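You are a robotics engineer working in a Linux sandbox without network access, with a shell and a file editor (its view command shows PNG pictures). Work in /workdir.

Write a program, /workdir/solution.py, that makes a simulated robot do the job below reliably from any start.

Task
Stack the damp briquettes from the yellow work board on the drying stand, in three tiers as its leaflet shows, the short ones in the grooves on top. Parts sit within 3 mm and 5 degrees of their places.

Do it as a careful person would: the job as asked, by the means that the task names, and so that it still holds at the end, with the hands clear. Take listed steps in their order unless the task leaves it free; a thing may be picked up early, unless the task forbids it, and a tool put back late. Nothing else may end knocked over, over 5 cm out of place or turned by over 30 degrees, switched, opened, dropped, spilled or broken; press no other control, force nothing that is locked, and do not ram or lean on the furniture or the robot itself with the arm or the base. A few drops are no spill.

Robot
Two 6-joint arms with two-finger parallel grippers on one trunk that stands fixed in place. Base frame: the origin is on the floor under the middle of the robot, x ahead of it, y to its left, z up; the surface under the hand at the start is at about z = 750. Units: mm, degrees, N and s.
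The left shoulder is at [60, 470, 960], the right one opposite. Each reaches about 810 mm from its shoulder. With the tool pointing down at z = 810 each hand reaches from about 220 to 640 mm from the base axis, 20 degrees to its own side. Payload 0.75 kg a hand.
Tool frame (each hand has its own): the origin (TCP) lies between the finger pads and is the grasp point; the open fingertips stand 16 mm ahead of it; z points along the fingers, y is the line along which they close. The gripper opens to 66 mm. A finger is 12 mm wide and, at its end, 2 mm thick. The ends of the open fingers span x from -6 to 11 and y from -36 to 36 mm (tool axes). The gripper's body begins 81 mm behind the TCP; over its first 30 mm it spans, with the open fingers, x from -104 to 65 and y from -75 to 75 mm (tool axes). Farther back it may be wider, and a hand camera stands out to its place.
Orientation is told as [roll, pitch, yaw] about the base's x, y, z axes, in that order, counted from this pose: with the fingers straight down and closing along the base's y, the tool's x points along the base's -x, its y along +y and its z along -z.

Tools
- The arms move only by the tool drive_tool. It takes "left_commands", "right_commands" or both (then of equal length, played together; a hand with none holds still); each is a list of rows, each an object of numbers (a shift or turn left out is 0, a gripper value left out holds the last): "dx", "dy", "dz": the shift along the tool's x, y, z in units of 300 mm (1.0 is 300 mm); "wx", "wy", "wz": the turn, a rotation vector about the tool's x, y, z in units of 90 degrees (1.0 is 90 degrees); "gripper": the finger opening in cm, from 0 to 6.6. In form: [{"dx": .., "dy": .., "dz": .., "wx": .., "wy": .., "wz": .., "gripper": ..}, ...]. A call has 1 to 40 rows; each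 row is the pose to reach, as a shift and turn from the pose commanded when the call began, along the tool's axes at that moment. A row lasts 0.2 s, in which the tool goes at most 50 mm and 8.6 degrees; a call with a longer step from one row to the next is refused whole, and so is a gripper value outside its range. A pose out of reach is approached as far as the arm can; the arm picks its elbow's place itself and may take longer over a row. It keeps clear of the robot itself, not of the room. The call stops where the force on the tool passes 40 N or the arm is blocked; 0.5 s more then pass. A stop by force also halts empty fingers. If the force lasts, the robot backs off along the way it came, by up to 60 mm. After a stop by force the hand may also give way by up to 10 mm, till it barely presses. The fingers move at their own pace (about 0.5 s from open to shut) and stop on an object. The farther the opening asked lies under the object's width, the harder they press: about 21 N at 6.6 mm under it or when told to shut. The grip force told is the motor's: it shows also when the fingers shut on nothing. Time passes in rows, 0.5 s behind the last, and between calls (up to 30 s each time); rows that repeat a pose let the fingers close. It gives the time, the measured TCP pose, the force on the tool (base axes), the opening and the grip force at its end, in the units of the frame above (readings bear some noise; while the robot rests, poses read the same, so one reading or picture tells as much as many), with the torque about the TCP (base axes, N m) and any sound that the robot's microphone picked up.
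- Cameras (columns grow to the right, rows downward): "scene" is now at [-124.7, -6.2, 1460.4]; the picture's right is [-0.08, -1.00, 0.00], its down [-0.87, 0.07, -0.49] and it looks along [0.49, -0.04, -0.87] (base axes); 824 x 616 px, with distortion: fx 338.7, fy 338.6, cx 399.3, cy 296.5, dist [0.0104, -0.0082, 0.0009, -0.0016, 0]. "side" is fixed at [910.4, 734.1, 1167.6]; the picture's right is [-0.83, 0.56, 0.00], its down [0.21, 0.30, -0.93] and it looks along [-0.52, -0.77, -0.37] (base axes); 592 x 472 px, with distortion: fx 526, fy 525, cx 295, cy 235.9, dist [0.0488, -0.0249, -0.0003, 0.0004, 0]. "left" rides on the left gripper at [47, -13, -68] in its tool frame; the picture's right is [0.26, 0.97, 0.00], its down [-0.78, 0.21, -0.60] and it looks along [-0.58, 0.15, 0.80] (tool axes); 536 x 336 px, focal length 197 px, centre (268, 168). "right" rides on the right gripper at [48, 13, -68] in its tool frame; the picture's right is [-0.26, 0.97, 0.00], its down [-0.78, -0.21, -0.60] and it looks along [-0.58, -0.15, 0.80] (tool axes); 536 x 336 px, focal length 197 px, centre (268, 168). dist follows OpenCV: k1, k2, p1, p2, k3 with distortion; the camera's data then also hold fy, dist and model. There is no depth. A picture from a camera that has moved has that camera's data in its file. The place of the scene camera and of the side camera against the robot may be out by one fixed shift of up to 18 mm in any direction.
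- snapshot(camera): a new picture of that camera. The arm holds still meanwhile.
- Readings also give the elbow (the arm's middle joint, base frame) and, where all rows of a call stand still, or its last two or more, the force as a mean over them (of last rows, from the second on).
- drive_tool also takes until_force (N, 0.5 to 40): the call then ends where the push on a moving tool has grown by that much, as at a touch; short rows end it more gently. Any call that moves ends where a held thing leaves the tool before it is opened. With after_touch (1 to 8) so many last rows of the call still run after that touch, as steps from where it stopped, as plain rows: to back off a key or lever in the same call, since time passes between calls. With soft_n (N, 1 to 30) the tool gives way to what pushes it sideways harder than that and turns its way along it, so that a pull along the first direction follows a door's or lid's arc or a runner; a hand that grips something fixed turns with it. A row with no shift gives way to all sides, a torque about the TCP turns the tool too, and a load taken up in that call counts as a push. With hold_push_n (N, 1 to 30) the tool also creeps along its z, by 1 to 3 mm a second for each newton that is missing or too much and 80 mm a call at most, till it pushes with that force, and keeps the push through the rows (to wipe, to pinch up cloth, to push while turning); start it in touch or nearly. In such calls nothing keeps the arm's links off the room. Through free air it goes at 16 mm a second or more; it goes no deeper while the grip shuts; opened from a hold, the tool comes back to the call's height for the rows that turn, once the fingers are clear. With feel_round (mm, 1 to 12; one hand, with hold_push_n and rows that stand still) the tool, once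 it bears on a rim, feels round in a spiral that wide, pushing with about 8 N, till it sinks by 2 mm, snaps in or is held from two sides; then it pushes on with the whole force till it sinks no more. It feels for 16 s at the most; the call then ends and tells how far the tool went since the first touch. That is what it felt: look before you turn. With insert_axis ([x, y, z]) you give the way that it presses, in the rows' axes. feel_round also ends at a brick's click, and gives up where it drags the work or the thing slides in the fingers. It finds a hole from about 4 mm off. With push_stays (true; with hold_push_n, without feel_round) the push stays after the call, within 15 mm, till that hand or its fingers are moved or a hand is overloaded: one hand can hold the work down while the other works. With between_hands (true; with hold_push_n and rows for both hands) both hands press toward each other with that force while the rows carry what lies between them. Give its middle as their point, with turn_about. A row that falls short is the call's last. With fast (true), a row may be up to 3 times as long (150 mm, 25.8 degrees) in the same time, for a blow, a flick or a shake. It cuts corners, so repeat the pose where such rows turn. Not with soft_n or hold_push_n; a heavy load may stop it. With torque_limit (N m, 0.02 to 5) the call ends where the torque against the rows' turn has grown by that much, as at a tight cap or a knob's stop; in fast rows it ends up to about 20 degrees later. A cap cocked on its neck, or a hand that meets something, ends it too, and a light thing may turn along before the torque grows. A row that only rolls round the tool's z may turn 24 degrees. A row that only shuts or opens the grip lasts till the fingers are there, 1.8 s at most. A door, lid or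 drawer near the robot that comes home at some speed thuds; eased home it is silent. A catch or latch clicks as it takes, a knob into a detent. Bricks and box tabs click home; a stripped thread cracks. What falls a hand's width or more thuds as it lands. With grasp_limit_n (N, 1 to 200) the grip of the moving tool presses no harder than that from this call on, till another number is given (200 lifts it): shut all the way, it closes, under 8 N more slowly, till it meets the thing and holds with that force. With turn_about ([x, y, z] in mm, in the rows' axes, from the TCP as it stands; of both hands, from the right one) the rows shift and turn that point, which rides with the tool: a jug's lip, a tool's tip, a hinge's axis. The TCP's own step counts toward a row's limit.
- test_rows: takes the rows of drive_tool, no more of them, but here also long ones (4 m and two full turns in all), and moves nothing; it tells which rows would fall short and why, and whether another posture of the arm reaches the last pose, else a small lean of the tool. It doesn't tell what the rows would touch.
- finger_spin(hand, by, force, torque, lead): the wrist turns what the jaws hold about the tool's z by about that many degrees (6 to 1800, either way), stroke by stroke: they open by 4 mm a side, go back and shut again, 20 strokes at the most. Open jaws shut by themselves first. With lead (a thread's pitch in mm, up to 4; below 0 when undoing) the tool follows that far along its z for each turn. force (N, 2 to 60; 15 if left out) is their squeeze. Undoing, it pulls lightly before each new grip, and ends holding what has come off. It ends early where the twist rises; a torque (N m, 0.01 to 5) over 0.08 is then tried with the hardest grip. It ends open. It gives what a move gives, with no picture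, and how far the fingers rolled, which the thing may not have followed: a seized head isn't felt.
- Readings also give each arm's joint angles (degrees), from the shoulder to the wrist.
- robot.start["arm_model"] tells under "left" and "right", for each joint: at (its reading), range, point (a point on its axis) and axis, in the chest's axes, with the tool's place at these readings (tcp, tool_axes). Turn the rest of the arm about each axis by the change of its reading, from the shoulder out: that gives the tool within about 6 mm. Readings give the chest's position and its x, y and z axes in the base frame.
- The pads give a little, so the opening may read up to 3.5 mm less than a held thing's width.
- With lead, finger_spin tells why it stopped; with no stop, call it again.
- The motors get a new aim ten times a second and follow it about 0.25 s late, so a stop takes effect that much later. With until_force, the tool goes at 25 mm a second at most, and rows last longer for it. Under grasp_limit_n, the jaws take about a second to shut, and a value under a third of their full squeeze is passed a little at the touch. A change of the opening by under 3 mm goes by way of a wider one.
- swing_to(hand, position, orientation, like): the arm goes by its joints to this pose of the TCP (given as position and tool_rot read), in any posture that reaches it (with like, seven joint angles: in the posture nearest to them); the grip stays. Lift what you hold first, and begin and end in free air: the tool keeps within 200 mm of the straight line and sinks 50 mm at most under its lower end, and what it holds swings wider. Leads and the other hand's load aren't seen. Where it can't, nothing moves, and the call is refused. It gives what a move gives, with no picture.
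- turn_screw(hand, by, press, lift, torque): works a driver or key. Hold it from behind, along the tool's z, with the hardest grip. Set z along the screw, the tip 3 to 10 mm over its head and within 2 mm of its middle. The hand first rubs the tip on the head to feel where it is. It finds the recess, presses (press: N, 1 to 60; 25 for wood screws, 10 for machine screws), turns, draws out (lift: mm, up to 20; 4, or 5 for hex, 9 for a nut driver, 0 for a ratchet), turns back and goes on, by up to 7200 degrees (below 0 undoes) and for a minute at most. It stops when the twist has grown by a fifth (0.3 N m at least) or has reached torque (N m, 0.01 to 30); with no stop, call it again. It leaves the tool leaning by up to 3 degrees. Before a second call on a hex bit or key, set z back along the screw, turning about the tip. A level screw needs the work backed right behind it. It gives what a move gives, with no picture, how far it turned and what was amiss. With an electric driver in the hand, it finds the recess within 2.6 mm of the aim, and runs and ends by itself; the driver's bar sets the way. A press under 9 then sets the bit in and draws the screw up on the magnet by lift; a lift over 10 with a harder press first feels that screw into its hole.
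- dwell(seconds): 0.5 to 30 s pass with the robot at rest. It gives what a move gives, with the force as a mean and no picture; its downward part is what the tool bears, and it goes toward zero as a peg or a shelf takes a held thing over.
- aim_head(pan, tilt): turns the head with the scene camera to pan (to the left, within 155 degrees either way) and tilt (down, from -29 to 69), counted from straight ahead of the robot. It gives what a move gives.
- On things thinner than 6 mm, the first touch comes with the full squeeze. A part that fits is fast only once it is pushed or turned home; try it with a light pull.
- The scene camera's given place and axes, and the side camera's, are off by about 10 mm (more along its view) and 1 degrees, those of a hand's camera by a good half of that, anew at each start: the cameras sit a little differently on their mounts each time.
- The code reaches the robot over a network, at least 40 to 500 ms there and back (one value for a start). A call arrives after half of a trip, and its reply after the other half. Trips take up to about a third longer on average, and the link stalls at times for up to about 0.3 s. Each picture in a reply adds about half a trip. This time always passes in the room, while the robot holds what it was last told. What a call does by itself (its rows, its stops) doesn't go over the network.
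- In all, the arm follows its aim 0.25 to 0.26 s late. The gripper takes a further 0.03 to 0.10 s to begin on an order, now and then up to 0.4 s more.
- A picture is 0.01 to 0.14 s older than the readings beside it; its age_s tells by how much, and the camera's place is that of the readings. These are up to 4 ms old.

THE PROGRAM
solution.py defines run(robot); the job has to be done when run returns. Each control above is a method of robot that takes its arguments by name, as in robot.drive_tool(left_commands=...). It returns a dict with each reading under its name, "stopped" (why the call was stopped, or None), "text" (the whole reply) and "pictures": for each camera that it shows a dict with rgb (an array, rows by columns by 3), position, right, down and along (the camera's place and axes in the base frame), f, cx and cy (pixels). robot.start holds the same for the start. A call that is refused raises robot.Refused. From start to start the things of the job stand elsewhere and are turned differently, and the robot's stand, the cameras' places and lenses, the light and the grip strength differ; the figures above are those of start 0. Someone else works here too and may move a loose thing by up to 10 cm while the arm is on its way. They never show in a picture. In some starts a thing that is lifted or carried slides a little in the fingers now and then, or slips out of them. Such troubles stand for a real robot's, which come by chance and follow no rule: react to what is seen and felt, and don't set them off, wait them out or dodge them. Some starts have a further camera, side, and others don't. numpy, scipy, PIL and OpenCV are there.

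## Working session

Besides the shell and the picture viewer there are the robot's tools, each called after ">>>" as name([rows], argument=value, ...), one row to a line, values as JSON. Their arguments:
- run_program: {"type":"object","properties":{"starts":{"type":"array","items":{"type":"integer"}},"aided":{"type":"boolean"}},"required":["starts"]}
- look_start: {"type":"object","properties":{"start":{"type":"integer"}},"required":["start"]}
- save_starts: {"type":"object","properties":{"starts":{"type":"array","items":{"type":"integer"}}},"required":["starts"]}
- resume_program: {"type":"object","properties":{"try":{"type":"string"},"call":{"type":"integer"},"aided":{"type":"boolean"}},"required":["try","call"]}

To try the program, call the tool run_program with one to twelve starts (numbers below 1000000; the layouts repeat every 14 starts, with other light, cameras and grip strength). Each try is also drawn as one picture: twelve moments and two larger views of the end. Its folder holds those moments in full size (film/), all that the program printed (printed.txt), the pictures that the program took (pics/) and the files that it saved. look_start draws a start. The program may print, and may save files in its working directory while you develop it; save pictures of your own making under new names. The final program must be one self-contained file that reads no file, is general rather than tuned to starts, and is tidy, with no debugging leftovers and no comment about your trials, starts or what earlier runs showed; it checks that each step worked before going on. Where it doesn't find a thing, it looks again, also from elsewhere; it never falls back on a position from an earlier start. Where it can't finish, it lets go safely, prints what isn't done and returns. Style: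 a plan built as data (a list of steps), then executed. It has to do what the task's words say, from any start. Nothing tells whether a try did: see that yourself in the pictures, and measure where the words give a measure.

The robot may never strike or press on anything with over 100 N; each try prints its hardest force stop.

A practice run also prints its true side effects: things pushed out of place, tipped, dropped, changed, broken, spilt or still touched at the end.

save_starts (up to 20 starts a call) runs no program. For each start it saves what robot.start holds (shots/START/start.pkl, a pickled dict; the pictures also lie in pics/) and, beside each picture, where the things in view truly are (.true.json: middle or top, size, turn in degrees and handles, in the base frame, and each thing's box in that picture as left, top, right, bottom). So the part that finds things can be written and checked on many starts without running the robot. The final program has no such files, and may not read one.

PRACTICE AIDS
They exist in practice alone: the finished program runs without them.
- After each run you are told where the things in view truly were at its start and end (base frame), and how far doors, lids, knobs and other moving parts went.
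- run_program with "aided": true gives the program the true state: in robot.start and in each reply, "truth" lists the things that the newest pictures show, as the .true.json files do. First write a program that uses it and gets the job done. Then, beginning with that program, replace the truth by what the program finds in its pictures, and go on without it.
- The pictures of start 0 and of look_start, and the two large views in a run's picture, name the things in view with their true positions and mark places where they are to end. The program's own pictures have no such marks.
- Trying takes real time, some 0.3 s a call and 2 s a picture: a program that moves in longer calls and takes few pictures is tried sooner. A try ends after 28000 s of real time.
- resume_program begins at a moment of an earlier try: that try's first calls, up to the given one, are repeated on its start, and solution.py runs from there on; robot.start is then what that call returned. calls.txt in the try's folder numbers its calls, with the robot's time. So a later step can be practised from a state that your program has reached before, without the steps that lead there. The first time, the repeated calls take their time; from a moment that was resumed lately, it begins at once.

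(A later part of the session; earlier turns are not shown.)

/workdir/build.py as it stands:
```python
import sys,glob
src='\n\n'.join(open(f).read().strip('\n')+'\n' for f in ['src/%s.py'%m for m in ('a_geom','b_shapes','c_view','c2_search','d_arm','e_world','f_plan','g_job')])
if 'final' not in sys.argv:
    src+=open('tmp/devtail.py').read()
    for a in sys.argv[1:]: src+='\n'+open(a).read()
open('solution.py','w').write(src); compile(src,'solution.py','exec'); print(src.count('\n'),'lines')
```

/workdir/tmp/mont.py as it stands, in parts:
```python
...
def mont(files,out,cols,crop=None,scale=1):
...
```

View /workdir/runs/018_start102/film.png

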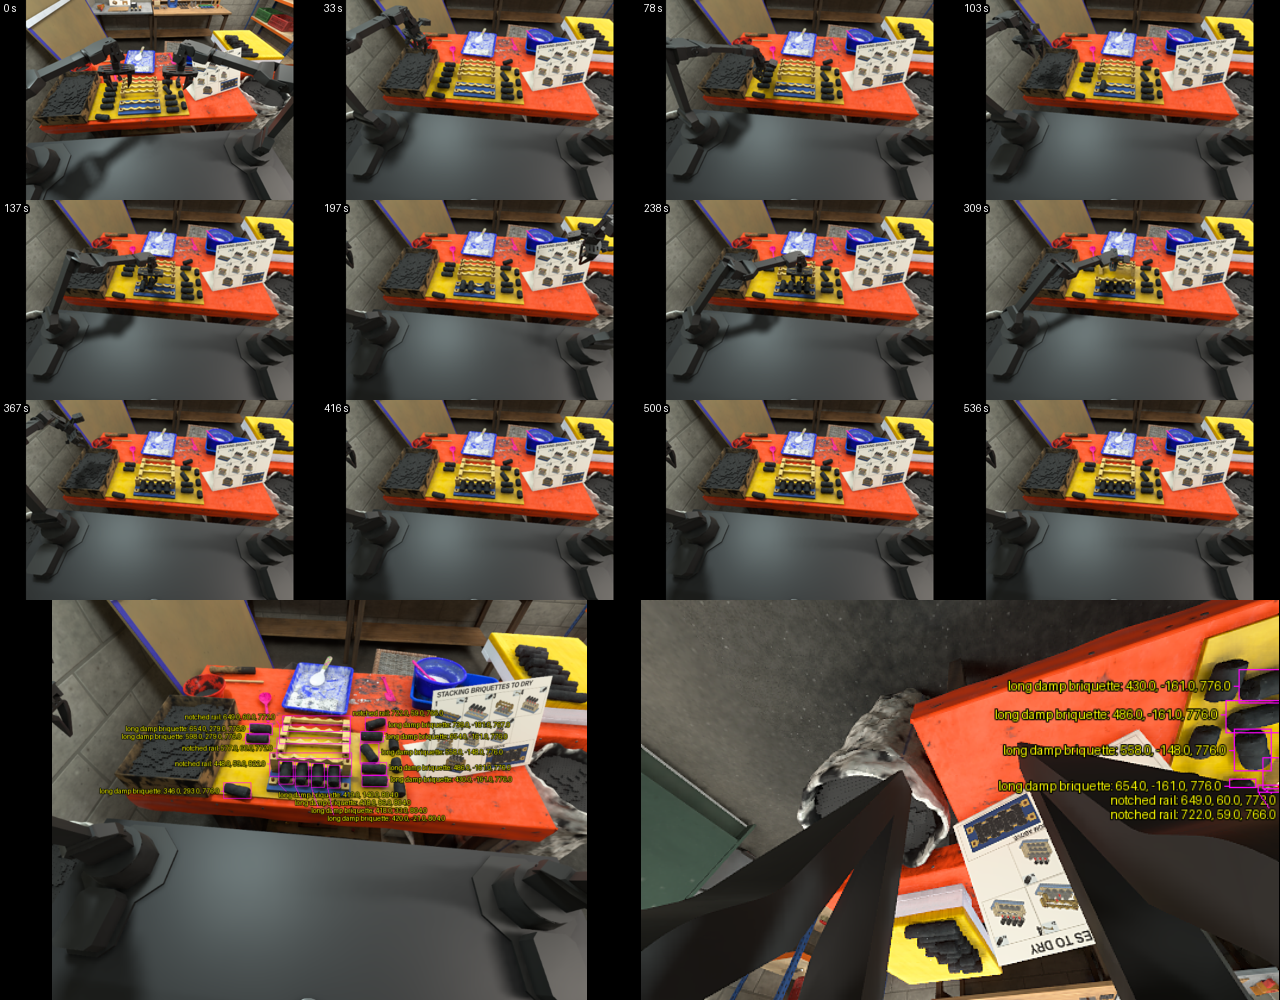

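```bash
cd /workdir && cp solution.py tmp/solution_018.py && ls runs/018_start102 && ls runs/018_start102/pics | wc -l && ls runs/018_start102/pics | grep png | tail -70 | tr '\n' ' ' && sed -n 135,219p runs/018_start102/calls.txt | cut -c1-200
```

```text
calls.txt
film
film.png
pics
printed.txt
solution.py
142
000_right.png 000_scene.png 000_side.png 010_scene.png 014_left.png 017_left.png 024_right.png 026_right.png 030_scene.png 033_left.png 035_left.png 041_left.png 044_left.png 048_left.png 052_left.png 056_scene.png 059_left.png 061_left.png 068_left.png 071_left.png 075_left.png 079_left.png 082_scene.png 086_right.png 088_right.png 094_right.png 096_right.png 102_right.png 105_right.png 108_right.png 112_scene.png 116_left.png 118_left.png 124_left.png 126_left.png 129_left.png 133_left.png 136_scene.png 140_left.png 142_left.png 148_left.png 150_left.png 156_left.png 158_left.png 161_left.png 165_scene.png 168_left.png 170_left.png 181_scene.png 184_left.png 188_scene.png 191_left.png 195_scene.png 198_left.png 202_scene.png 205_left.png 209_scene.png 212_left.png 215_scene.png 218_left.png 221_scene.png 224_left.png 227_scene.png 230_left.png 233_scene.png 236_left.png 239_scene.png 242_left.png 245_scene.png 248_left.png 135 285.8 s drive_tool
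136 285.8 s snapshot
137 289.2 s drive_tool
138 292.2 s drive_tool
139 292.3 s snapshot
140 301.5 s drive_tool
141 304.9 s drive_tool
142 305.0 s snapshot
143 307.3 s drive_tool
144 307.4 s snapshot
145 309.4 s drive_tool
146 310.4 s drive_tool
147 311.4 s drive_tool
148 312.4 s drive_tool
149 314.2 s drive_tool
150 315.4 s drive_tool
151 317.6 s drive_tool
152 321.2 s drive_tool
153 324.8 s drive_tool
154 324.9 s snapshot
155 335.9 s drive_tool
156 339.3 s drive_tool
157 339.4 s snapshot
158 343.4 s drive_tool
159 346.8 s drive_tool
160 346.9 s snapshot
161 360.1 s drive_tool
162 363.5 s drive_tool
163 363.6 s snapshot
164 367.3 s drive_tool
165 370.7 s drive_tool
166 370.8 s snapshot
167 382.0 s drive_tool
168 385.6 s drive_tool
169 385.7 s snapshot
170 389.7 s drive_tool
171 393.3 s drive_tool
172 393.4 s snapshot
173 404.3 s drive_tool
174 407.5 s drive_tool
175 407.6 s snapshot
176 412.6 s drive_tool
177 415.8 s drive_tool
178 415.9 s snapshot
179 421.7 s drive_tool
180 424.9 s drive_tool
181 425.0 s snapshot
182 430.0 s drive_tool
183 433.2 s drive_tool
184 433.2 s snapshot
185 438.9 s drive_tool
186 442.1 s drive_tool
187 442.2 s snapshot
188 446.8 s drive_tool
189 450.0 s drive_tool
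190 450.1 s snapshot
191 455.2 s drive_tool
192 458.4 s drive_tool
193 458.4 s snapshot
194 463.5 s drive_tool
195 466.7 s drive_tool
196 466.8 s snapshot
197 472.4 s drive_tool
198 475.7 s drive_tool
199 475.8 s snapshot
200 480.8 s drive_tool
201 484.0 s drive_tool
202 484.1 s snapshot
203 488.4 s drive_tool
204 491.6 s drive_tool
205 491.7 s snapshot
206 496.8 s drive_tool
207 499.9 s drive_tool
208 500.0 s snapshot
209 505.7 s drive_tool
210 508.9 s drive_tool
211 509.0 s snapshot
212 514.1 s drive_tool
213 517.3 s drive_tool
214 517.4 s snapshot
215 523.5 s drive_tool
216 526.6 s drive_tool
217 526.7 s snapshot
218 532.4 s drive_tool
219 535.6 s drive_tool
```

```bash
cd /workdir/tmp && cat mont.py && cat devtail.py && python3 -c "
from mont import mont
d='../runs/018_start102/pics/'
mont([d+x+'.png' for x in ['168_left','170_left','184_left','191_left','198_left','205_left']],'m1.png',2,None,1.3)
"; ls ../runs/018_start102/film; cat ../runs/018_start102/pics/170_left.json
```

```text
from PIL import Image
import sys
def mont(files,out,cols,crop=None,scale=1):
    ims=[Image.open(f).convert('RGB') for f in files]
    if crop: ims=[i.crop(crop) for i in ims]
    if scale!=1: ims=[i.resize((int(i.width*scale),int(i.height*scale)),Image.LANCZOS) for i in ims]
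    w=max(i.width for i in ims);h=max(i.height for i in ims)
    rows=(len(ims)+cols-1)//cols
    M=Image.new('RGB',(w*cols,h*rows))
    for k,i in enumerate(ims): M.paste(i,((k%cols)*w,(k//cols)*h))
    M.save(out)


# ================================================================ DEV
import pickle, time, traceback, builtins
DEV = dict(calls=[], log=[], looks=[], t0=time.process_time())
def note(*a): DEV['log'].append('%d %.0f ' % (len(DEV['calls']), DEV.get('clock', 0)) + ' '.join(str(x) for x in a))
def print(*a):
    note('PRINT', *a); builtins.print(len(DEV['calls']), str(a[0])[:150])
    if str(a[0]).startswith('Stopped'): note(traceback.format_exc()[-1200:])
def f1(v, n=1): return ' '.join('%.*f' % (n, x) for x in np.ravel(v))
class Recorder:
    def __init__(s, robot): s.robot, s.start, s.Refused = robot, robot.start, robot.Refused
    def __getattr__(s, name):
        def call(**kw):
            t = time.time(); rep = getattr(s.robot, name)(**kw); DEV.setdefault('wall', []).append(time.time() - t)
            keep = {k: v for k, v in rep.items() if k != 'text' or rep.get('stopped')}
            DEV['calls'].append((name, kw, keep)); DEV['clock'] = rep.get('clock', DEV.get('clock', 0))
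            if rep.get('stopped'): note('STOP', rep['stopped'], [f1(rep[h + k], 0) for h in ('left', 'right') for k in ('_position', '_wrist_force')])
            return rep
        return call
def wrap(cls, name, before=None, after=None):
    inner = getattr(cls, name)
    def outer(*a, **k):
        c = before(*a, **k) if before else None
        r = inner(*a, **k)
        if after: after(c, r, *a, **k)
        return r
    setattr(cls, name, outer)
def tag(b): return b.shape.name[:2].upper() if b.place is not None else b.shape.name[:2]
_fit = fit
def fit(view, bodies, wanted, doubt=None, pivot=None, riders=(), spans=(14, 6, 4)):
    p0, v0, t = [b.pose for b in bodies], view.pose, time.process_time()
    r = _fit(view, bodies, wanted, doubt, pivot, riders, spans)
    DEV['looks'].append(dict(call=len(DEV['calls']), v0=v0, v=view.pose, doubt=doubt, pivot=pivot, spans=spans, riders=[bodies.index(b) for b in riders],
        bodies=[(b.shape.name if b.shape.name != 'finger' else 'finger%d' % (1 if b.shape is FINGERS[1] else -1), a, b.pose, b in wanted, b.slack, b.support, b.seen) for a, b in zip(p0, bodies)]))
    if doubt is not None or len(wanted) > 1: note('  fit#%d' % (len(DEV['looks']) - 1), 'step', f1(r[0]), '|', ' '.join('%s%s%.0f/%d' % ('*' if b in riders else '', tag(b), 100 * b.support, b.seen) for b in wanted if b.seen > 7), '%.1fs' % (time.process_time() - t))
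    return r
def _dr(c, r, arm, path, *a, **k):
    note('    drive', arm.name[0], len(path), 'miss', f1(step_between(arm.calibration.forward(path[-1]), arm.tool)), 'dq', f1(path[-1] - c, 2), 'err', f1(arm.joints - path[-1], 2), 'F', f1(DEV['calls'][-1][2][arm.name + '_wrist_force'], 0))
wrap(Arm, 'drive', lambda arm, *a, **k: arm.joints, _dr)
wrap(Arm, 'grip', None, lambda c, r, arm, *a, **k: note('   grip', a, arm.width, DEV['calls'][-1][2][arm.name + '_finger_force']))
def _hold(word):
    def f(job, h, *a):
        T = h.target.pose @ h.turn @ h.grip.pose
        note(word, h.arm.name, h.target.shape.name[:5], f1(h.target.at, 0), 'hd %.0f' % heading(h.target.pose), 'place' if h.target.place is not None else '', 'z', f1(T[:3, 2], 2), 'grip', f1(h.grip.pose[:3, 3]), 'q', f1(h.arm.calibration.solve(T), 0))
    return f
def _put(c, r, job, h, *a):
    S = job.world.stand.pose
    note('PLACED', ' ; '.join('%s %s' % (tag(p), f1((inverse(S) @ p.pose - p.place)[:3, 3]) + ' %.1fd' % misfit(p, S @ p.place)[2]) for p in job.world.parts if p.place is not None and p.place is h.target.place), 'lags', f1(h.arm.lags, 2))
wrap(Job, 'take', _hold('TAKE')); wrap(Job, 'put', _hold('PUT'), _put)
def _lk(c, r, job, arm, *a, **k):
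    if arm.held is not None: note('   inhand', '%.0f/%.0f' % (100 * arm.held.support, arm.held.seen), 'at', f1(apply(inverse(job.world.stand.pose), arm.held.at)), '|', f1(arm.in_hand[:3, 3]), 'axis', f1(arm.in_hand[:3, 0], 3), 'up', f1(arm.in_hand[:3, 2], 2), 'w', arm.width)
wrap(Job, 'look', None, _lk)
wrap(Grain, 'has_moved', None, lambda c, r, *a: note('   grain moved') if r else None)
SHAPES = {s.name: s for s in (LONG, SHORT, RAIL, STAND, BOARD, TABLE, LEAFLET, BIN, PLATFORM)}
ALL_PLACES = [p for s in PLAN for p in s.places]
def state_of(job):
    w = job.world
    body = lambda b: (b.shape.name, b.pose, next((i for i, p in enumerate(ALL_PLACES) if p is b.place), None), {k: v for k, v in vars(b).items() if k not in ('shape', 'pose', 'place')})
    return dict(eye=job.eye, fixed=[body(b) for b in (w.stand, w.board, w.table, w.platform)], clutter=[body(b) for b in w.clutter], parts=[body(b) for b in w.parts],
                arms=[dict(errors=a.calibration.errors, doubt=a.calibration.doubt, lags=a.lags.copy(), mount=a.mount, aim=a.aim, joints=a.joints, width=a.width, held=a.held is not None) for a in job.arms])
def restore(job, s):
    def body(n, T, i, extra):
        b = Body(SHAPES[n], np.array(T), None if i is None else ALL_PLACES[i]); return b
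    w = job.world = World.__new__(World); job.eye = np.array(s['eye'])
    w.stand, w.board, w.table, w.platform = [body(*b) for b in s['fixed']]; w.clutter = [body(*b) for b in s['clutter']]; w.parts = [body(*b) for b in s['parts']]; w.mirages = []; w.last_seen = {s: [] for s in COUNTS}
    for a, d in zip(job.arms, s['arms']):
        a.calibration.errors, a.calibration.doubt, a.lags, a.mount, a.aim, a.joints, a.width = (np.array(d[k]) if k != 'width' else d[k] for k in ('errors', 'doubt', 'lags', 'mount', 'aim', 'joints', 'width'))
def _sv(job):
    DEV.setdefault('states', {})[len(DEV['calls'])] = state_of(job); note('SCENE')
wrap(Job, 'scene_view', lambda job: _sv(job) if job.world else None)
wrap(Job, 'survey', None, lambda c, r, job: note('SURVEY', [len(job.world.loose(s)) for s in (LONG, SHORT, RAIL)], 'cpu %.0f' % (time.process_time() - DEV['t0'])))
wrap(Job, 'get_ready', lambda job: DEV.__setitem__('job', job))
_run = run
def run(robot):
    rec = Recorder(robot)
    try:
        HOOK(rec) if 'HOOK' in globals() else _run(rec)
    except Exception:
        print(traceback.format_exc()[-900:])
    finally:
        job = DEV.pop('job', None)
        if job and job.world: DEV['end'] = state_of(job)
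        DEV['start'] = dict(rec.start)
        open('log.txt', 'w').write('\n'.join(DEV['log']) + '\n')
        for _, _, rep in DEV['calls']:
            for p in (rep.get('pictures') or {}).values():
                if isinstance(p['rgb'], np.ndarray): p['rgb'] = cv2.imencode('.png', p['rgb'])[1].tobytes()
        pickle.dump(DEV, open('dev.pkl', 'wb'))
00_0s.png
01_33s.png
02_78s.png
03_103s.png
04_137s.png
05_197s.png
06_238s.png
07_309s.png
08_367s.png
09_416s.png
10_500s.png
11_536s.png
{"position": [544.8, 125.5, 888.7], "right": [0.7855, 0.1742, 0.5939], "down": [-0.2671, -0.7702, 0.5792], "along": [0.5583, -0.6135, -0.5585], "f": 197.0, "cx": 268.0, "cy": 168.0, "age_s": 0.04}
```

View /workdir/tmp/m1.png

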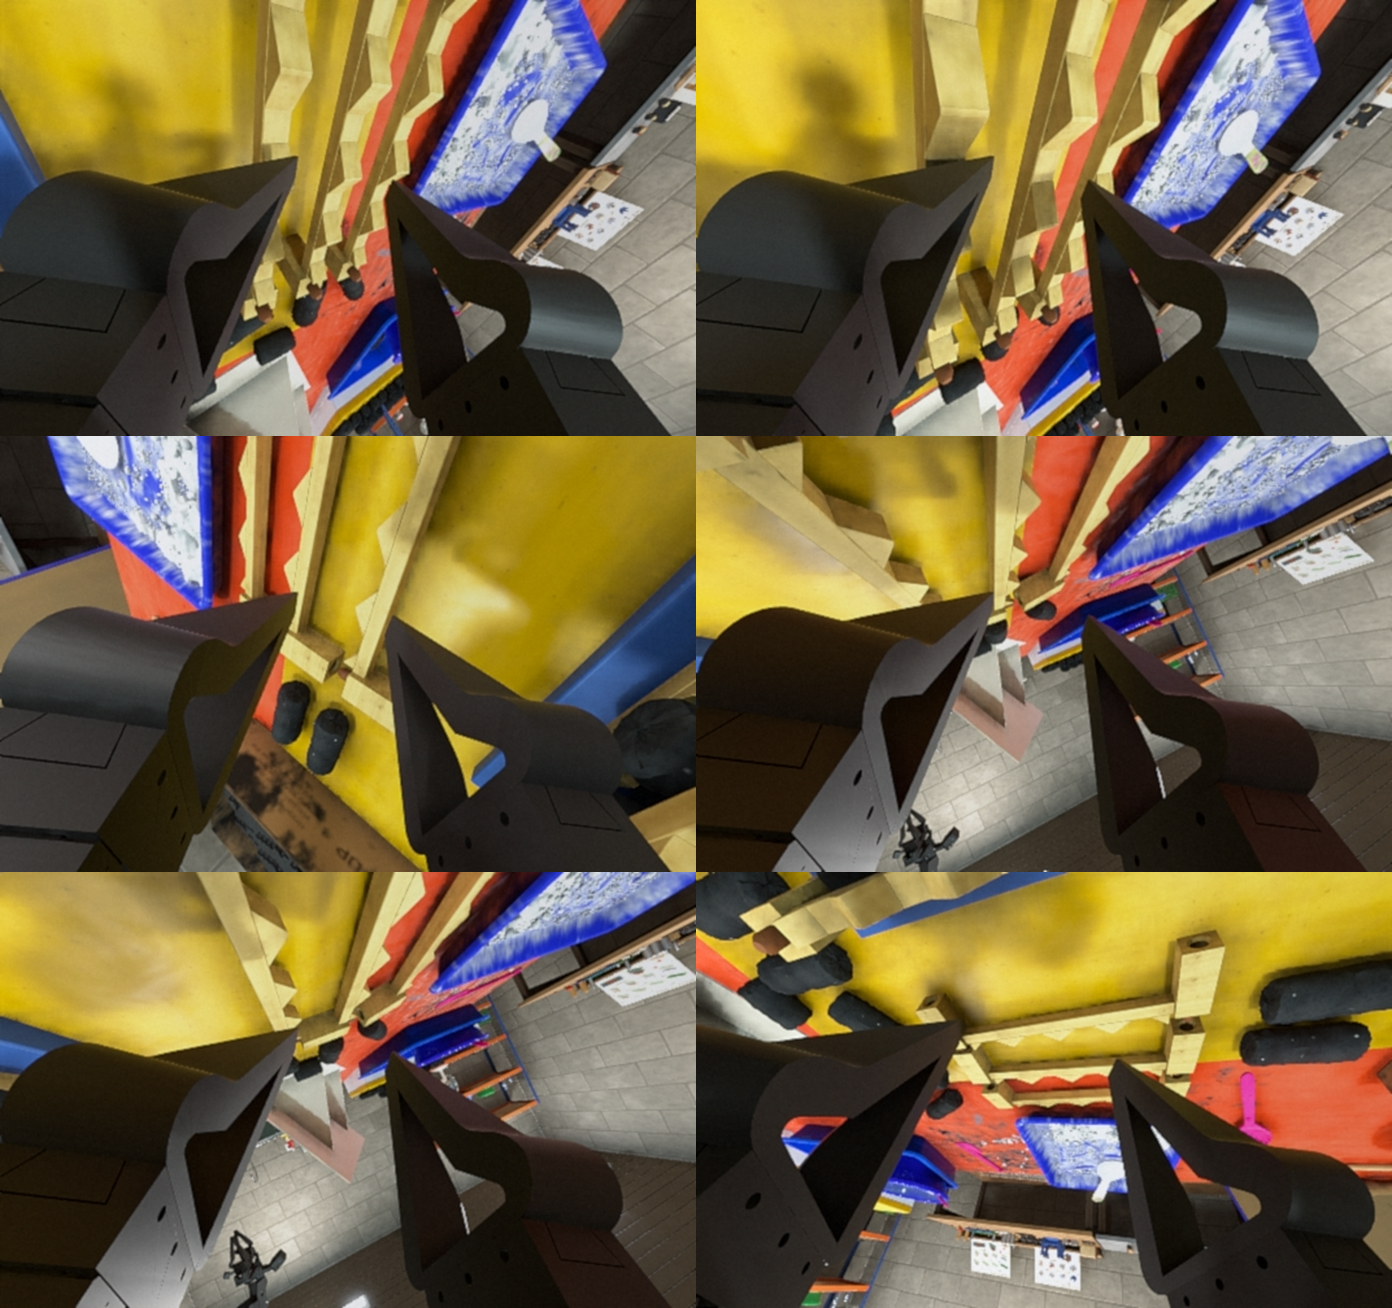

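View /workdir/runs/018_start102/film/07_309s.png

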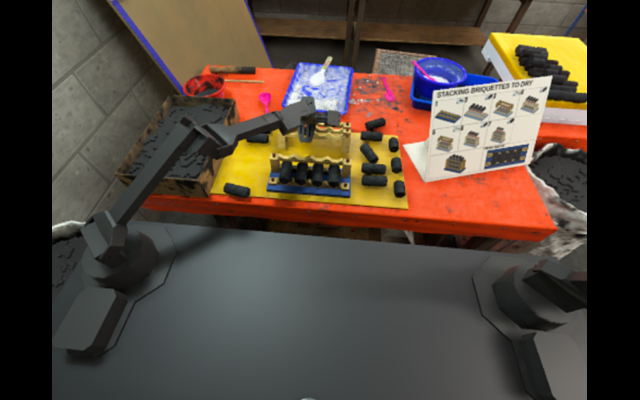

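```bash
cd /workdir && cat tmp/hook_side.py && python3 build.py tmp/hook_side.py
```

```text
def side_view(job, arm):
    S = job.world.stand.pose; side = 1 if arm.name == 'left' else -1
    point = apply(S, (0, 0, 180)) + Y * side * 54; cams = []
    for az in (-12, 0, 12):
        for el in (8, 14, 20, 26, 32):
            d = turn(Z, az) @ np.array([0, -side * np.cos(np.radians(el)), -np.sin(np.radians(el))])
            r = unit(np.cross(d, Z)); A = np.array([r, np.cross(d, r), d]).T
            for dist in (150, 180, 210):
                for roll in range(0, 360, 20):
                    for off in (-30, -20, -10, 0, 10, 20, 30):
                        cams.append((pose(point - d * dist, A) @ turned(Z, roll) @ turned(X, off), el / 8 + abs(az) / 10 + (dist - 150) / 30 + abs(off) / 20))
    tools = np.array([c for c, _ in cams]) @ inverse(arm.mount); joints = arm.calibration.solve(tools)
    cost = strain(arm, joints) + np.array([k for _, k in cams])
    ok = np.isfinite(cost); cost[np.flatnonzero(ok)[clearance(arm, joints[ok], OPEN, job.world.bodies) < 24]] = np.inf
    if not np.isfinite(cost.min()): raise Trouble('no side view')
    return joints[cost.argmin()]
def HOOK(rec):
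    _run(rec); job = DEV['job']; S = job.world.stand.pose
    if job.to_do(): return
    for arm in job.arms:
        try:
            job.go(arm, side_view(job, arm), OPEN); job.look(arm, (10, 5, 4))
            note('SIDE', arm.name, ' ; '.join('%s %.1fd %.0f/%.0f' % (f1((inverse(S) @ p.pose - p.place)[:3, 3]), misfit(p, S @ p.place)[2], 100 * p.support, p.seen) for p in job.world.parts if p.shape is SHORT))
        except Trouble as t: note('SIDE', t)
        try: job.park(arm)
        except Trouble as t: note('SIDE', t)
1920 lines
```

>>> run_program(starts=[102,107,116,130,144,158,121,135], aided=true)

```text
start 102: the program ran to its end; ended at 603 s after 216 calls; force stops 0; side effects: none; picture: runs/019_start102/film.png
truly, at the start (base frame, mm): long damp briquette middle [346.0, 293.0, 776.0], turned 79.0 degrees; long damp briquette middle [430.0, 279.0, 776.0], turned 90.0 degrees; long damp briquette middle [486.0, 279.0, 776.0], turned -88.0 degrees; long damp briquette middle [542.0, 279.0, 776.0], turned -91.0 degrees; notched rail middle [523.0, 59.0, 794.0], turned -90.0 degrees; notched rail middle [570.0, 59.0, 794.0], turned -90.0 degrees; long damp briquette middle [598.0, 279.0, 776.0], turned 91.0 degrees; long damp briquette middle [654.0, 279.0, 776.0], turned -92.0 degrees; long damp briquette middle [374.0, -161.0, 776.0], turned -90.0 degrees; long damp briquette middle [430.0, -161.0, 776.0], turned 92.0 degrees; notched rail middle [617.0, 59.0, 794.0], turned -90.0 degrees; notched rail middle [664.0, 59.0, 794.0], turned -90.0 degrees; long damp briquette middle [486.0, -161.0, 776.0], turned -91.0 degrees; long damp briquette middle [558.0, -148.0, 776.0], turned -152.0 degrees; long damp briquette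 middle [739.0, -181.0, 767.0], turned -60.0 degrees; long damp briquette middle [654.0, -161.0, 776.0], turned -90.0 degrees
truly, at the end (base frame, mm): long damp briquette middle [346.0, 293.0, 776.0], turned 80.0 degrees; long damp briquette middle [419.0, 140.0, 804.0], turned -180.0 degrees; long damp briquette middle [419.0, 86.0, 804.0], turned 1.0 degrees; long damp briquette middle [418.0, 32.0, 804.0], turned 1.0 degrees; notched rail middle [447.0, 59.0, 822.0], turned -90.0 degrees; notched rail middle [605.0, 59.0, 788.0], turned -90.0 degrees; long damp briquette middle [598.0, 279.0, 776.0], turned 91.0 degrees; long damp briquette middle [654.0, 279.0, 776.0], turned -92.0 degrees; long damp briquette middle [419.0, -22.0, 804.0], turned 0.0 degrees; long damp briquette middle [430.0, -161.0, 776.0], turned 92.0 degrees; notched rail middle [663.0, 59.0, 782.0], turned -90.0 degrees; notched rail middle [724.0, 59.0, 766.0], turned -90.0 degrees; long damp briquette middle [486.0, -161.0, 776.0], turned -91.0 degrees; long damp briquette middle [558.0, -148.0, 776.0], turned -152.0 degrees; long damp briquette middle [739.0, -181.0, 767.0], turned -60.0 degrees; long damp briquette middle [654.0, -161.0, 776.0], turned -90.0 degrees
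148 first pair of rails: the fingers did not close properly on the rail
154 first pair of rails: the rail is not where it seemed to be
160 first pair of rails: the rail is not where it seemed to be
166 first pair of rails: the rail is not where it seemed to be
172 first pair of rails: the rail is not where it seemed to be
178 first pair of rails: the rail is not where it seemed to be
184 first pair of rails: the rail is not where it seemed to be
190 first pair of rails: the rail is not where it seemed to be
196 first pair of rails: the rail is not where it seemed to be
202 first pair of rails: the rail is not where it seemed to be
208 first pair of rails: the rail is not where it seemed to be
214 first pair of rails: the rail is not where it seemed to be
214 Stopped: the first pair of rails makes no headway.
216 Not done: first pair of rails, second tier, second pair of rails, third tier, middle groove, outer grooves.

start 107: the program ran to its end; ended at 883 s after 479 calls; force stops 0; side effects: none; picture: runs/019_start107/film.png
truly, at the start (base frame, mm): long damp briquette middle [245.0, 261.0, 776.0], turned 86.0 degrees; long damp briquette middle [330.0, 229.0, 776.0], turned 90.0 degrees; long damp briquette middle [386.0, 229.0, 776.0], turned -88.0 degrees; long damp briquette middle [442.0, 229.0, 776.0], turned -91.0 degrees; notched rail middle [423.0, 9.0, 794.0], turned -90.0 degrees; notched rail middle [470.0, 9.0, 794.0], turned -90.0 degrees; long damp briquette middle [498.0, 229.0, 776.0], turned 91.0 degrees; long damp briquette middle [561.0, 238.0, 776.0], turned 76.0 degrees; long damp briquette middle [274.0, -211.0, 776.0], turned -90.0 degrees; long damp briquette middle [330.0, -211.0, 776.0], turned 92.0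 degrees; notched rail middle [517.0, 9.0, 794.0], turned -90.0 degrees; notched rail middle [564.0, 9.0, 794.0], turned -90.0 degrees; long damp briquette middle [386.0, -211.0, 776.0], turned -91.0 degrees; long damp briquette middle [442.0, -211.0, 776.0], turned -89.0 degrees; long damp briquette middle [658.0, -224.0, 767.0], turned -2.0 degrees; long damp briquette middle [615.0, -14.0, 767.0], turned -80.0 degrees
truly, at the end (base frame, mm): long damp briquette middle [320.0, 35.0, 916.0], turned 1.0 degrees; long damp briquette middle [319.0, 90.0, 804.0], turned -179.0 degrees; long damp briquette middle [319.0, 35.0, 804.0], turned 1.0 degrees; long damp briquette middle [321.0, 89.0, 860.0], turned 1.0 degrees; notched rail middle [291.0, 8.0, 822.0], turned -90.0 degrees; notched rail middle [348.0, 9.0, 822.0], turned -90.0 degrees; long damp briquette middle [319.0, 36.0, 860.0], turned -179.0 degrees; long damp briquette middle [319.0, 90.0, 916.0], turned -179.0 degrees; long damp briquette middle [320.0, -72.0, 804.0], turned -180.0 degrees; long damp briquette middle [319.0, -18.0, 804.0], turned 0.0 degrees; notched rail middle [348.0, 8.0, 878.0], turned -90.0 degrees; notched rail middle [291.0, 8.0, 878.0], turned -90.0 degrees; long damp briquette middle [319.0, -18.0, 860.0], turned 0.0 degrees; long damp briquette middle [319.0, -72.0, 860.0], turned -179.0 degrees; long damp briquette middle [319.0, -73.0, 916.0], turned 0.0 degrees; long damp briquette middle [317.0, -18.0, 916.0], turned -179.0 degrees
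469 All briquettes are stacked.

start 116: the program ran to its end; ended at 1286 s after 691 calls; force stops 0; side effects: none; picture: runs/019_start116/film.png
truly, at the start (base frame, mm): long damp briquette middle [346.0, 293.0, 776.0], turned 80.0 degrees; long damp briquette middle [430.0, 279.0, 776.0], turned 90.0 degrees; long damp briquette middle [486.0, 279.0, 776.0], turned -88.0 degrees; long damp briquette middle [542.0, 279.0, 776.0], turned -91.0 degrees; notched rail middle [523.0, 59.0, 794.0], turned -90.0 degrees; notched rail middle [570.0, 59.0, 794.0], turned -90.0 degrees; long damp briquette middle [598.0, 279.0, 776.0], turned 91.0 degrees; long damp briquette middle [654.0, 279.0, 776.0], turned -92.0 degrees; long damp briquette middle [374.0, -161.0, 776.0], turned -90.0 degrees; long damp briquette middle [430.0, -161.0, 776.0], turned 92.0 degrees; notched rail middle [617.0, 59.0, 794.0], turned -90.0 degrees; notched rail middle [664.0, 59.0, 794.0], turned -90.0 degrees; long damp briquette middle [486.0, -161.0, 776.0], turned -91.0 degrees; long damp briquette middle [558.0, -148.0, 776.0], turned -152.0 degrees; long damp briquette middle [739.0, -181.0, 767.0], turned -60.0 degrees; long damp briquette middle [654.0, -161.0, 776.0], turned -90.0 degrees
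truly, at the end (base frame, mm): long damp briquette middle [419.0, 33.0, 804.0], turned 0.0 degrees; long damp briquette middle [419.0, 140.0, 804.0], turned -179.0 degrees; long damp briquette middle [418.0, 87.0, 804.0], turned 1.0 degrees; long damp briquette middle [419.0, 139.0, 860.0], turned 0.0 degrees; notched rail middle [447.0, 59.0, 822.0], turned -90.0 degrees; notched rail middle [391.0, 59.0, 822.0], turned -90.0 degrees; long damp briquette middle [418.0, 86.0, 860.0], turned -179.0 degrees; long damp briquette middle [418.0, 32.0, 860.0], turned 0.0 degrees; long damp briquette middle [419.0, -22.0, 804.0], turned 0.0 degrees; long damp briquette middle [419.0, 86.0, 916.0], turned 0.0 degrees; notched rail middle [391.0, 58.0, 878.0], turned 90.0 degrees; notched rail middle [447.0, 59.0, 878.0], turned 90.0 degrees; long damp briquette middle [419.0, -21.0, 916.0], turned -180.0 degrees; long damp briquette middle [419.0, -23.0, 860.0], turned -179.0 degrees; long damp briquette middle [419.0, 139.0, 916.0], turned 0.0 degrees; long damp briquette middle [419.0, 32.0, 916.0], turned -179.0 degrees
681 All briquettes are stacked.

start 130: the program ran to its end; ended at 1166 s after 614 calls; force stops 0; side effects: none; picture: runs/019_start130/film.png
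truly, at the start (base frame, mm): long damp briquette middle [346.0, 293.0, 776.0], turned 79.0 degrees; long damp briquette middle [430.0, 279.0, 776.0], turned 90.0 degrees; long damp briquette middle [486.0, 279.0, 776.0], turned -88.0 degrees; long damp briquette middle [542.0, 279.0, 776.0], turned -91.0 degrees; notched rail middle [523.0, 59.0, 794.0], turned -90.0 degrees; notched rail middle [570.0, 59.0, 794.0], turned -90.0 degrees; long damp briquette middle [598.0, 279.0, 776.0], turned 91.0 degrees; long damp briquette middle [654.0, 279.0, 776.0], turned -92.0 degrees; long damp briquette middle [374.0, -161.0, 776.0], turned -90.0 degrees; long damp briquette middle [430.0, -161.0, 776.0], turned 92.0 degrees; notched rail middle [617.0, 59.0, 794.0], turned -90.0 degrees; notched rail middle [664.0, 59.0, 794.0], turned -90.0 degrees; long damp briquette middle [486.0, -161.0, 776.0], turned -91.0 degrees; long damp briquette middle [558.0, -148.0, 776.0], turned -152.0 degrees; long damp briquette middle [739.0, -181.0, 767.0], turned -60.0 degrees; long damp briquette middle [654.0, -161.0, 776.0], turned -90.0 degrees
truly, at the end (base frame, mm): long damp briquette middle [417.0, 140.0, 860.0], turned -179.0 degrees; long damp briquette middle [419.0, 139.0, 804.0], turned -179.0 degrees; long damp briquette middle [419.0, 87.0, 804.0], turned 1.0 degrees; long damp briquette middle [418.0, 32.0, 804.0], turned 1.0 degrees; notched rail middle [447.0, 58.0, 822.0], turned -90.0 degrees; notched rail middle [391.0, 58.0, 822.0], turned -90.0 degrees; long damp briquette middle [419.0, 86.0, 860.0], turned -179.0 degrees; long damp briquette middle [419.0, 32.0, 860.0], turned 1.0 degrees; long damp briquette middle [420.0, -23.0, 804.0], turned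 0.0 degrees; long damp briquette middle [419.0, 85.0, 916.0], turned 1.0 degrees; notched rail middle [391.0, 58.0, 878.0], turned 90.0 degrees; notched rail middle [448.0, 58.0, 878.0], turned 90.0 degrees; long damp briquette middle [420.0, -24.0, 916.0], turned -179.0 degrees; long damp briquette middle [419.0, -23.0, 860.0], turned -180.0 degrees; long damp briquette middle [420.0, 140.0, 916.0], turned 180.0 degrees; long damp briquette middle [418.0, 32.0, 916.0], turned -179.0 degrees
604 All briquettes are stacked.

start 144: the program ran to its end; ended at 1415 s after 690 calls; force stops 0; side effects: none; picture: runs/019_start144/film.png
truly, at the start (base frame, mm): long damp briquette middle [346.0, 293.0, 776.0], turned 79.0 degrees; long damp briquette middle [430.0, 279.0, 776.0], turned 90.0 degrees; long damp briquette middle [486.0, 279.0, 776.0], turned -88.0 degrees; long damp briquette middle [542.0, 279.0, 776.0], turned -91.0 degrees; notched rail middle [523.0, 59.0, 794.0], turned -90.0 degrees; notched rail middle [570.0, 59.0, 794.0], turned -90.0 degrees; long damp briquette middle [598.0, 279.0, 776.0], turned 91.0 degrees; long damp briquette middle [654.0, 279.0, 776.0], turned -92.0 degrees; long damp briquette middle [374.0, -161.0, 776.0], turned -90.0 degrees; long damp briquette middle [430.0, -161.0, 776.0], turned 92.0 degrees; notched rail middle [617.0, 59.0, 794.0], turned -90.0 degrees; notched rail middle [664.0, 59.0, 794.0], turned -90.0 degrees; long damp briquette middle [486.0, -161.0, 776.0], turned -91.0 degrees; long damp briquette middle [558.0, -148.0, 776.0], turned -152.0 degrees; long damp briquette middle [739.0, -181.0, 767.0], turned -60.0 degrees; long damp briquette middle [654.0, -161.0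, 776.0], turned -90.0 degrees
truly, at the end (base frame, mm): long damp briquette middle [417.0, 140.0, 860.0], turned -179.0 degrees; long damp briquette middle [419.0, 139.0, 804.0], turned -179.0 degrees; long damp briquette middle [418.0, 85.0, 804.0], turned 1.0 degrees; long damp briquette middle [418.0, 33.0, 804.0], turned 1.0 degrees; notched rail middle [447.0, 59.0, 822.0], turned -90.0 degrees; notched rail middle [392.0, 59.0, 822.0], turned -90.0 degrees; long damp briquette middle [419.0, 86.0, 860.0], turned -179.0 degrees; long damp briquette middle [418.0, 32.0, 860.0], turned 1.0 degrees; long damp briquette middle [418.0, -22.0, 804.0], turned 0.0 degrees; long damp briquette middle [419.0, -22.0, 916.0], turned 0.0 degrees; notched rail middle [392.0, 59.0, 878.0], turned 90.0 degrees; notched rail middle [447.0, 59.0, 878.0], turned 90.0 degrees; long damp briquette middle [419.0, 141.0, 916.0], turned 0.0 degrees; long damp briquette middle [419.0, -22.0, 860.0], turned -179.0 degrees; long damp briquette middle [419.0, 32.0, 916.0], turned 0.0 degrees; long damp briquette middle [419.0, 86.0, 916.0], turned 180.0 degrees
384 third tier: the long briquette does not sit in its place
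680 All briquettes are stacked.

start 158: the program ran to its end; ended at 711 s after 359 calls; force stops 0; side effects: dry rail is still touched; picture: runs/019_start158/film.png
truly, at the start (base frame, mm): long damp briquette middle [346.0, 293.0, 776.0], turned 79.0 degrees; long damp briquette middle [430.0, 279.0, 776.0], turned 90.0 degrees; long damp briquette middle [486.0, 279.0, 776.0], turned -88.0 degrees; long damp briquette middle [542.0, 279.0, 776.0], turned -91.0 degrees; notched rail middle [523.0, 59.0, 794.0], turned -90.0 degrees; notched rail middle [570.0, 59.0, 794.0], turned -90.0 degrees; long damp briquette middle [598.0, 279.0, 776.0], turned 91.0 degrees; long damp briquette middle [654.0, 279.0, 776.0], turned -92.0 degrees; long damp briquette middle [374.0, -161.0, 776.0], turned -90.0 degrees; long damp briquette middle [430.0, -161.0, 776.0], turned 92.0 degrees; notched rail middle [617.0, 59.0, 794.0], turned -90.0 degrees; notched rail middle [664.0, 59.0, 794.0], turned -90.0 degrees; long damp briquette middle [486.0, -161.0, 776.0], turned -91.0 degrees; long damp briquette middle [558.0, -148.0, 776.0], turned -152.0 degrees; long damp briquette middle [739.0, -181.0, 767.0], turned -60.0 degrees; long damp briquette middle [654.0, -161.0, 776.0], turned -90.0 degrees
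truly, at the end (base frame, mm): long damp briquette middle [418.0, 141.0, 860.0], turned -179.0 degrees; long damp briquette middle [419.0, 140.0, 804.0], turned -180.0 degrees; long damp briquette middle [418.0, 86.0, 804.0], turned 0.0 degrees; long damp briquette middle [419.0, 33.0, 804.0], turned 1.0 degrees; notched rail middle [447.0, 59.0, 822.0], turned -90.0 degrees; notched rail middle [391.0, 59.0, 822.0], turned -90.0 degrees; long damp briquette middle [419.0, 87.0, 860.0], turned -180.0 degrees; long damp briquette middle [419.0, 32.0, 860.0], turned 1.0 degrees; long damp briquette middle [419.0, -21.0, 804.0], turned 1.0 degrees; long damp briquette middle [430.0, -161.0, 776.0], turned 92.0 degrees; notched rail middle [391.0, 59.0, 878.0], turned 90.0 degrees; notched rail middle [236.0, 626.0, 853.0], turned -172.0 degrees; long damp briquette middle [486.0, -161.0, 776.0], turned -91.0 degrees; long damp briquette middle [420.0, -23.0, 860.0], turned -179.0 degrees; long damp briquette middle [739.0, -181.0, 767.0], turned -60.0 degrees; long damp briquette middle [654.0, -161.0, 776.0], turned -90.0 degrees
350 second pair of rails: the rail could not be brought home
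350 second pair of rails: no hand can bring the rail there
352 second pair of rails: no hand can bring the rail there
352 second pair of rails: no hand can bring the rail there
352 second pair of rails: no hand can bring the rail there
353 second pair of rails: no hand can bring the rail there
353 second pair of rails: no hand can bring the rail there
353 second pair of rails: no hand can bring the rail there
354 second pair of rails: no hand can bring the rail there
354 second pair of rails: no hand can bring the rail there
354 second pair of rails: no hand can bring the rail there
355 second pair of rails: no hand can bring the rail there
355 Stopped: the second pair of rails makes no headway.
359 Not done: second pair of rails, third tier, middle groove, outer grooves.

start 121: the program ran to its end; ended at 1540 s after 670 calls; force stops 3, the hardest at 52 N; side effects: none; picture: runs/019_start121/film.png
truly, at the start (base frame, mm): long damp briquette middle [245.0, 261.0, 776.0], turned 86.0 degrees; long damp briquette middle [330.0, 229.0, 776.0], turned 90.0 degrees; long damp briquette middle [386.0, 229.0, 776.0], turned -88.0 degrees; long damp briquette middle [442.0, 229.0, 776.0], turned -91.0 degrees; notched rail middle [423.0, 9.0, 794.0], turned -90.0 degrees; notched rail middle [470.0, 9.0, 794.0], turned -90.0 degrees; long damp briquette middle [498.0, 229.0, 776.0], turned 91.0 degrees; long damp briquette middle [561.0, 238.0, 776.0], turned 76.0 degrees; long damp briquette middle [274.0, -211.0, 776.0], turned -90.0 degrees; long damp briquette middle [330.0, -211.0, 776.0], turned 92.0 degrees; notched rail middle [517.0, 9.0, 794.0], turned -90.0 degrees; notched rail middle [564.0, 9.0, 794.0], turned -90.0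 degrees; long damp briquette middle [386.0, -211.0, 776.0], turned -91.0 degrees; long damp briquette middle [442.0, -211.0, 776.0], turned -89.0 degrees; long damp briquette middle [658.0, -224.0, 767.0], turned -2.0 degrees; long damp briquette middle [615.0, -14.0, 767.0], turned -80.0 degrees
truly, at the end (base frame, mm): long damp briquette middle [321.0, 39.0, 916.0], turned 0.0 degrees; long damp briquette middle [320.0, 91.0, 804.0], turned -180.0 degrees; long damp briquette middle [320.0, 37.0, 804.0], turned 0.0 degrees; long damp briquette middle [320.0, 38.0, 860.0], turned 0.0 degrees; notched rail middle [292.0, 10.0, 822.0], turned -90.0 degrees; notched rail middle [292.0, 11.0, 878.0], turned -90.0 degrees; long damp briquette middle [319.0, 92.0, 860.0], turned -180.0 degrees; long damp briquette middle [323.0, 92.0, 916.0], turned -180.0 degrees; long damp briquette middle [319.0, -70.0, 804.0], turned -180.0 degrees; long damp briquette middle [319.0, -17.0, 804.0], turned 0.0 degrees; notched rail middle [348.0, 10.0, 822.0], turned -90.0 degrees; notched rail middle [349.0, 11.0, 878.0], turned -90.0 degrees; long damp briquette middle [320.0, -17.0, 860.0], turned 0.0 degrees; long damp briquette middle [320.0, -71.0, 860.0], turned -180.0 degrees; long damp briquette middle [323.0, -76.0, 919.0], turned -1.0 degrees; long damp briquette middle [324.0, -10.0, 919.0], turned -179.0 degrees
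277 second pair of rails: the left hand's picture does not show what was expected
471 third tier: the long briquette does not sit in its place
541 outer grooves: the short briquette does not sit in its place
554 outer grooves: the fingers did not close properly on the short briquette
560 outer grooves: the short briquette is not where it seemed to be
575 outer grooves: it is not clear how the short briquette sits in the hand
600 outer grooves: it is not clear how the short briquette sits in the hand
630 outer grooves: the right arm was stopped: stopped in row 2 (right hand): the force on the tool passed its limit at 40 N (the readings are from after t
633 outer grooves: it is not clear how the short briquette sits in the hand
633 a long briquette has been pushed out of its place
657 third tier: the right arm was stopped: stopped in row 5 (right hand): the force on the tool passed its limit at 48 N (the readings are from after the 
668 third tier: the right arm was stopped: stopped in row 5 (right hand): the force on the tool passed its limit at 52 N (the readings are from after the 
668 Stopped: the third tier makes no headway.
670 Not done: third tier, outer grooves.

start 135: the program ran to its end; ended at 898 s after 546 calls; force stops 0; side effects: none; picture: runs/019_start135/film.png
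truly, at the start (base frame, mm): long damp briquette middle [245.0, 261.0, 776.0], turned 86.0 degrees; long damp briquette middle [330.0, 229.0, 776.0], turned 90.0 degrees; long damp briquette middle [386.0, 229.0, 776.0], turned -88.0 degrees; long damp briquette middle [442.0, 229.0, 776.0], turned -91.0 degrees; notched rail middle [423.0, 9.0, 794.0], turned -90.0 degrees; notched rail middle [470.0, 9.0, 794.0], turned -90.0 degrees; long damp briquette middle [498.0, 229.0, 776.0], turned 91.0 degrees; long damp briquette middle [561.0, 238.0, 776.0], turned 76.0 degrees; long damp briquette middle [274.0, -211.0, 776.0], turned -90.0 degrees; long damp briquette middle [330.0, -211.0, 776.0], turned 92.0 degrees; notched rail middle [517.0, 9.0, 794.0], turned -90.0 degrees; notched rail middle [564.0, 9.0, 794.0], turned -90.0 degrees; long damp briquette middle [386.0, -211.0, 776.0], turned -91.0 degrees; long damp briquette middle [442.0, -211.0, 776.0], turned -89.0 degrees; long damp briquette middle [658.0, -224.0, 767.0], turned -2.0 degrees; long damp briquette middle [615.0, -14.0, 767.0], turned -80.0 degrees
truly, at the end (base frame, mm): long damp briquette middle [319.0, 36.0, 916.0], turned 1.0 degrees; long damp briquette middle [319.0, 90.0, 804.0], turned -179.0 degrees; long damp briquette middle [319.0, 36.0, 804.0], turned 1.0 degrees; long damp briquette middle [319.0, 36.0, 860.0], turned 1.0 degrees; notched rail middle [291.0, 8.0, 822.0], turned -90.0 degrees; notched rail middle [347.0, 9.0, 822.0], turned -90.0 degrees; long damp briquette middle [321.0, 90.0, 860.0], turned -179.0 degrees; long damp briquette middle [320.0, 90.0, 916.0], turned -179.0 degrees; long damp briquette middle [319.0, -72.0, 804.0], turned -180.0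 degrees; long damp briquette middle [318.0, -17.0, 804.0], turned 0.0 degrees; notched rail middle [348.0, 8.0, 878.0], turned -90.0 degrees; notched rail middle [292.0, 8.0, 878.0], turned -90.0 degrees; long damp briquette middle [320.0, -18.0, 860.0], turned 1.0 degrees; long damp briquette middle [318.0, -72.0, 860.0], turned -180.0 degrees; long damp briquette middle [319.0, -73.0, 916.0], turned 0.0 degrees; long damp briquette middle [320.0, -17.0, 916.0], turned 0.0 degrees
420 third tier: the long briquette does not sit in its place
504 outer grooves: it is not clear how the short briquette sits in the hand
536 All briquettes are stacked.
```

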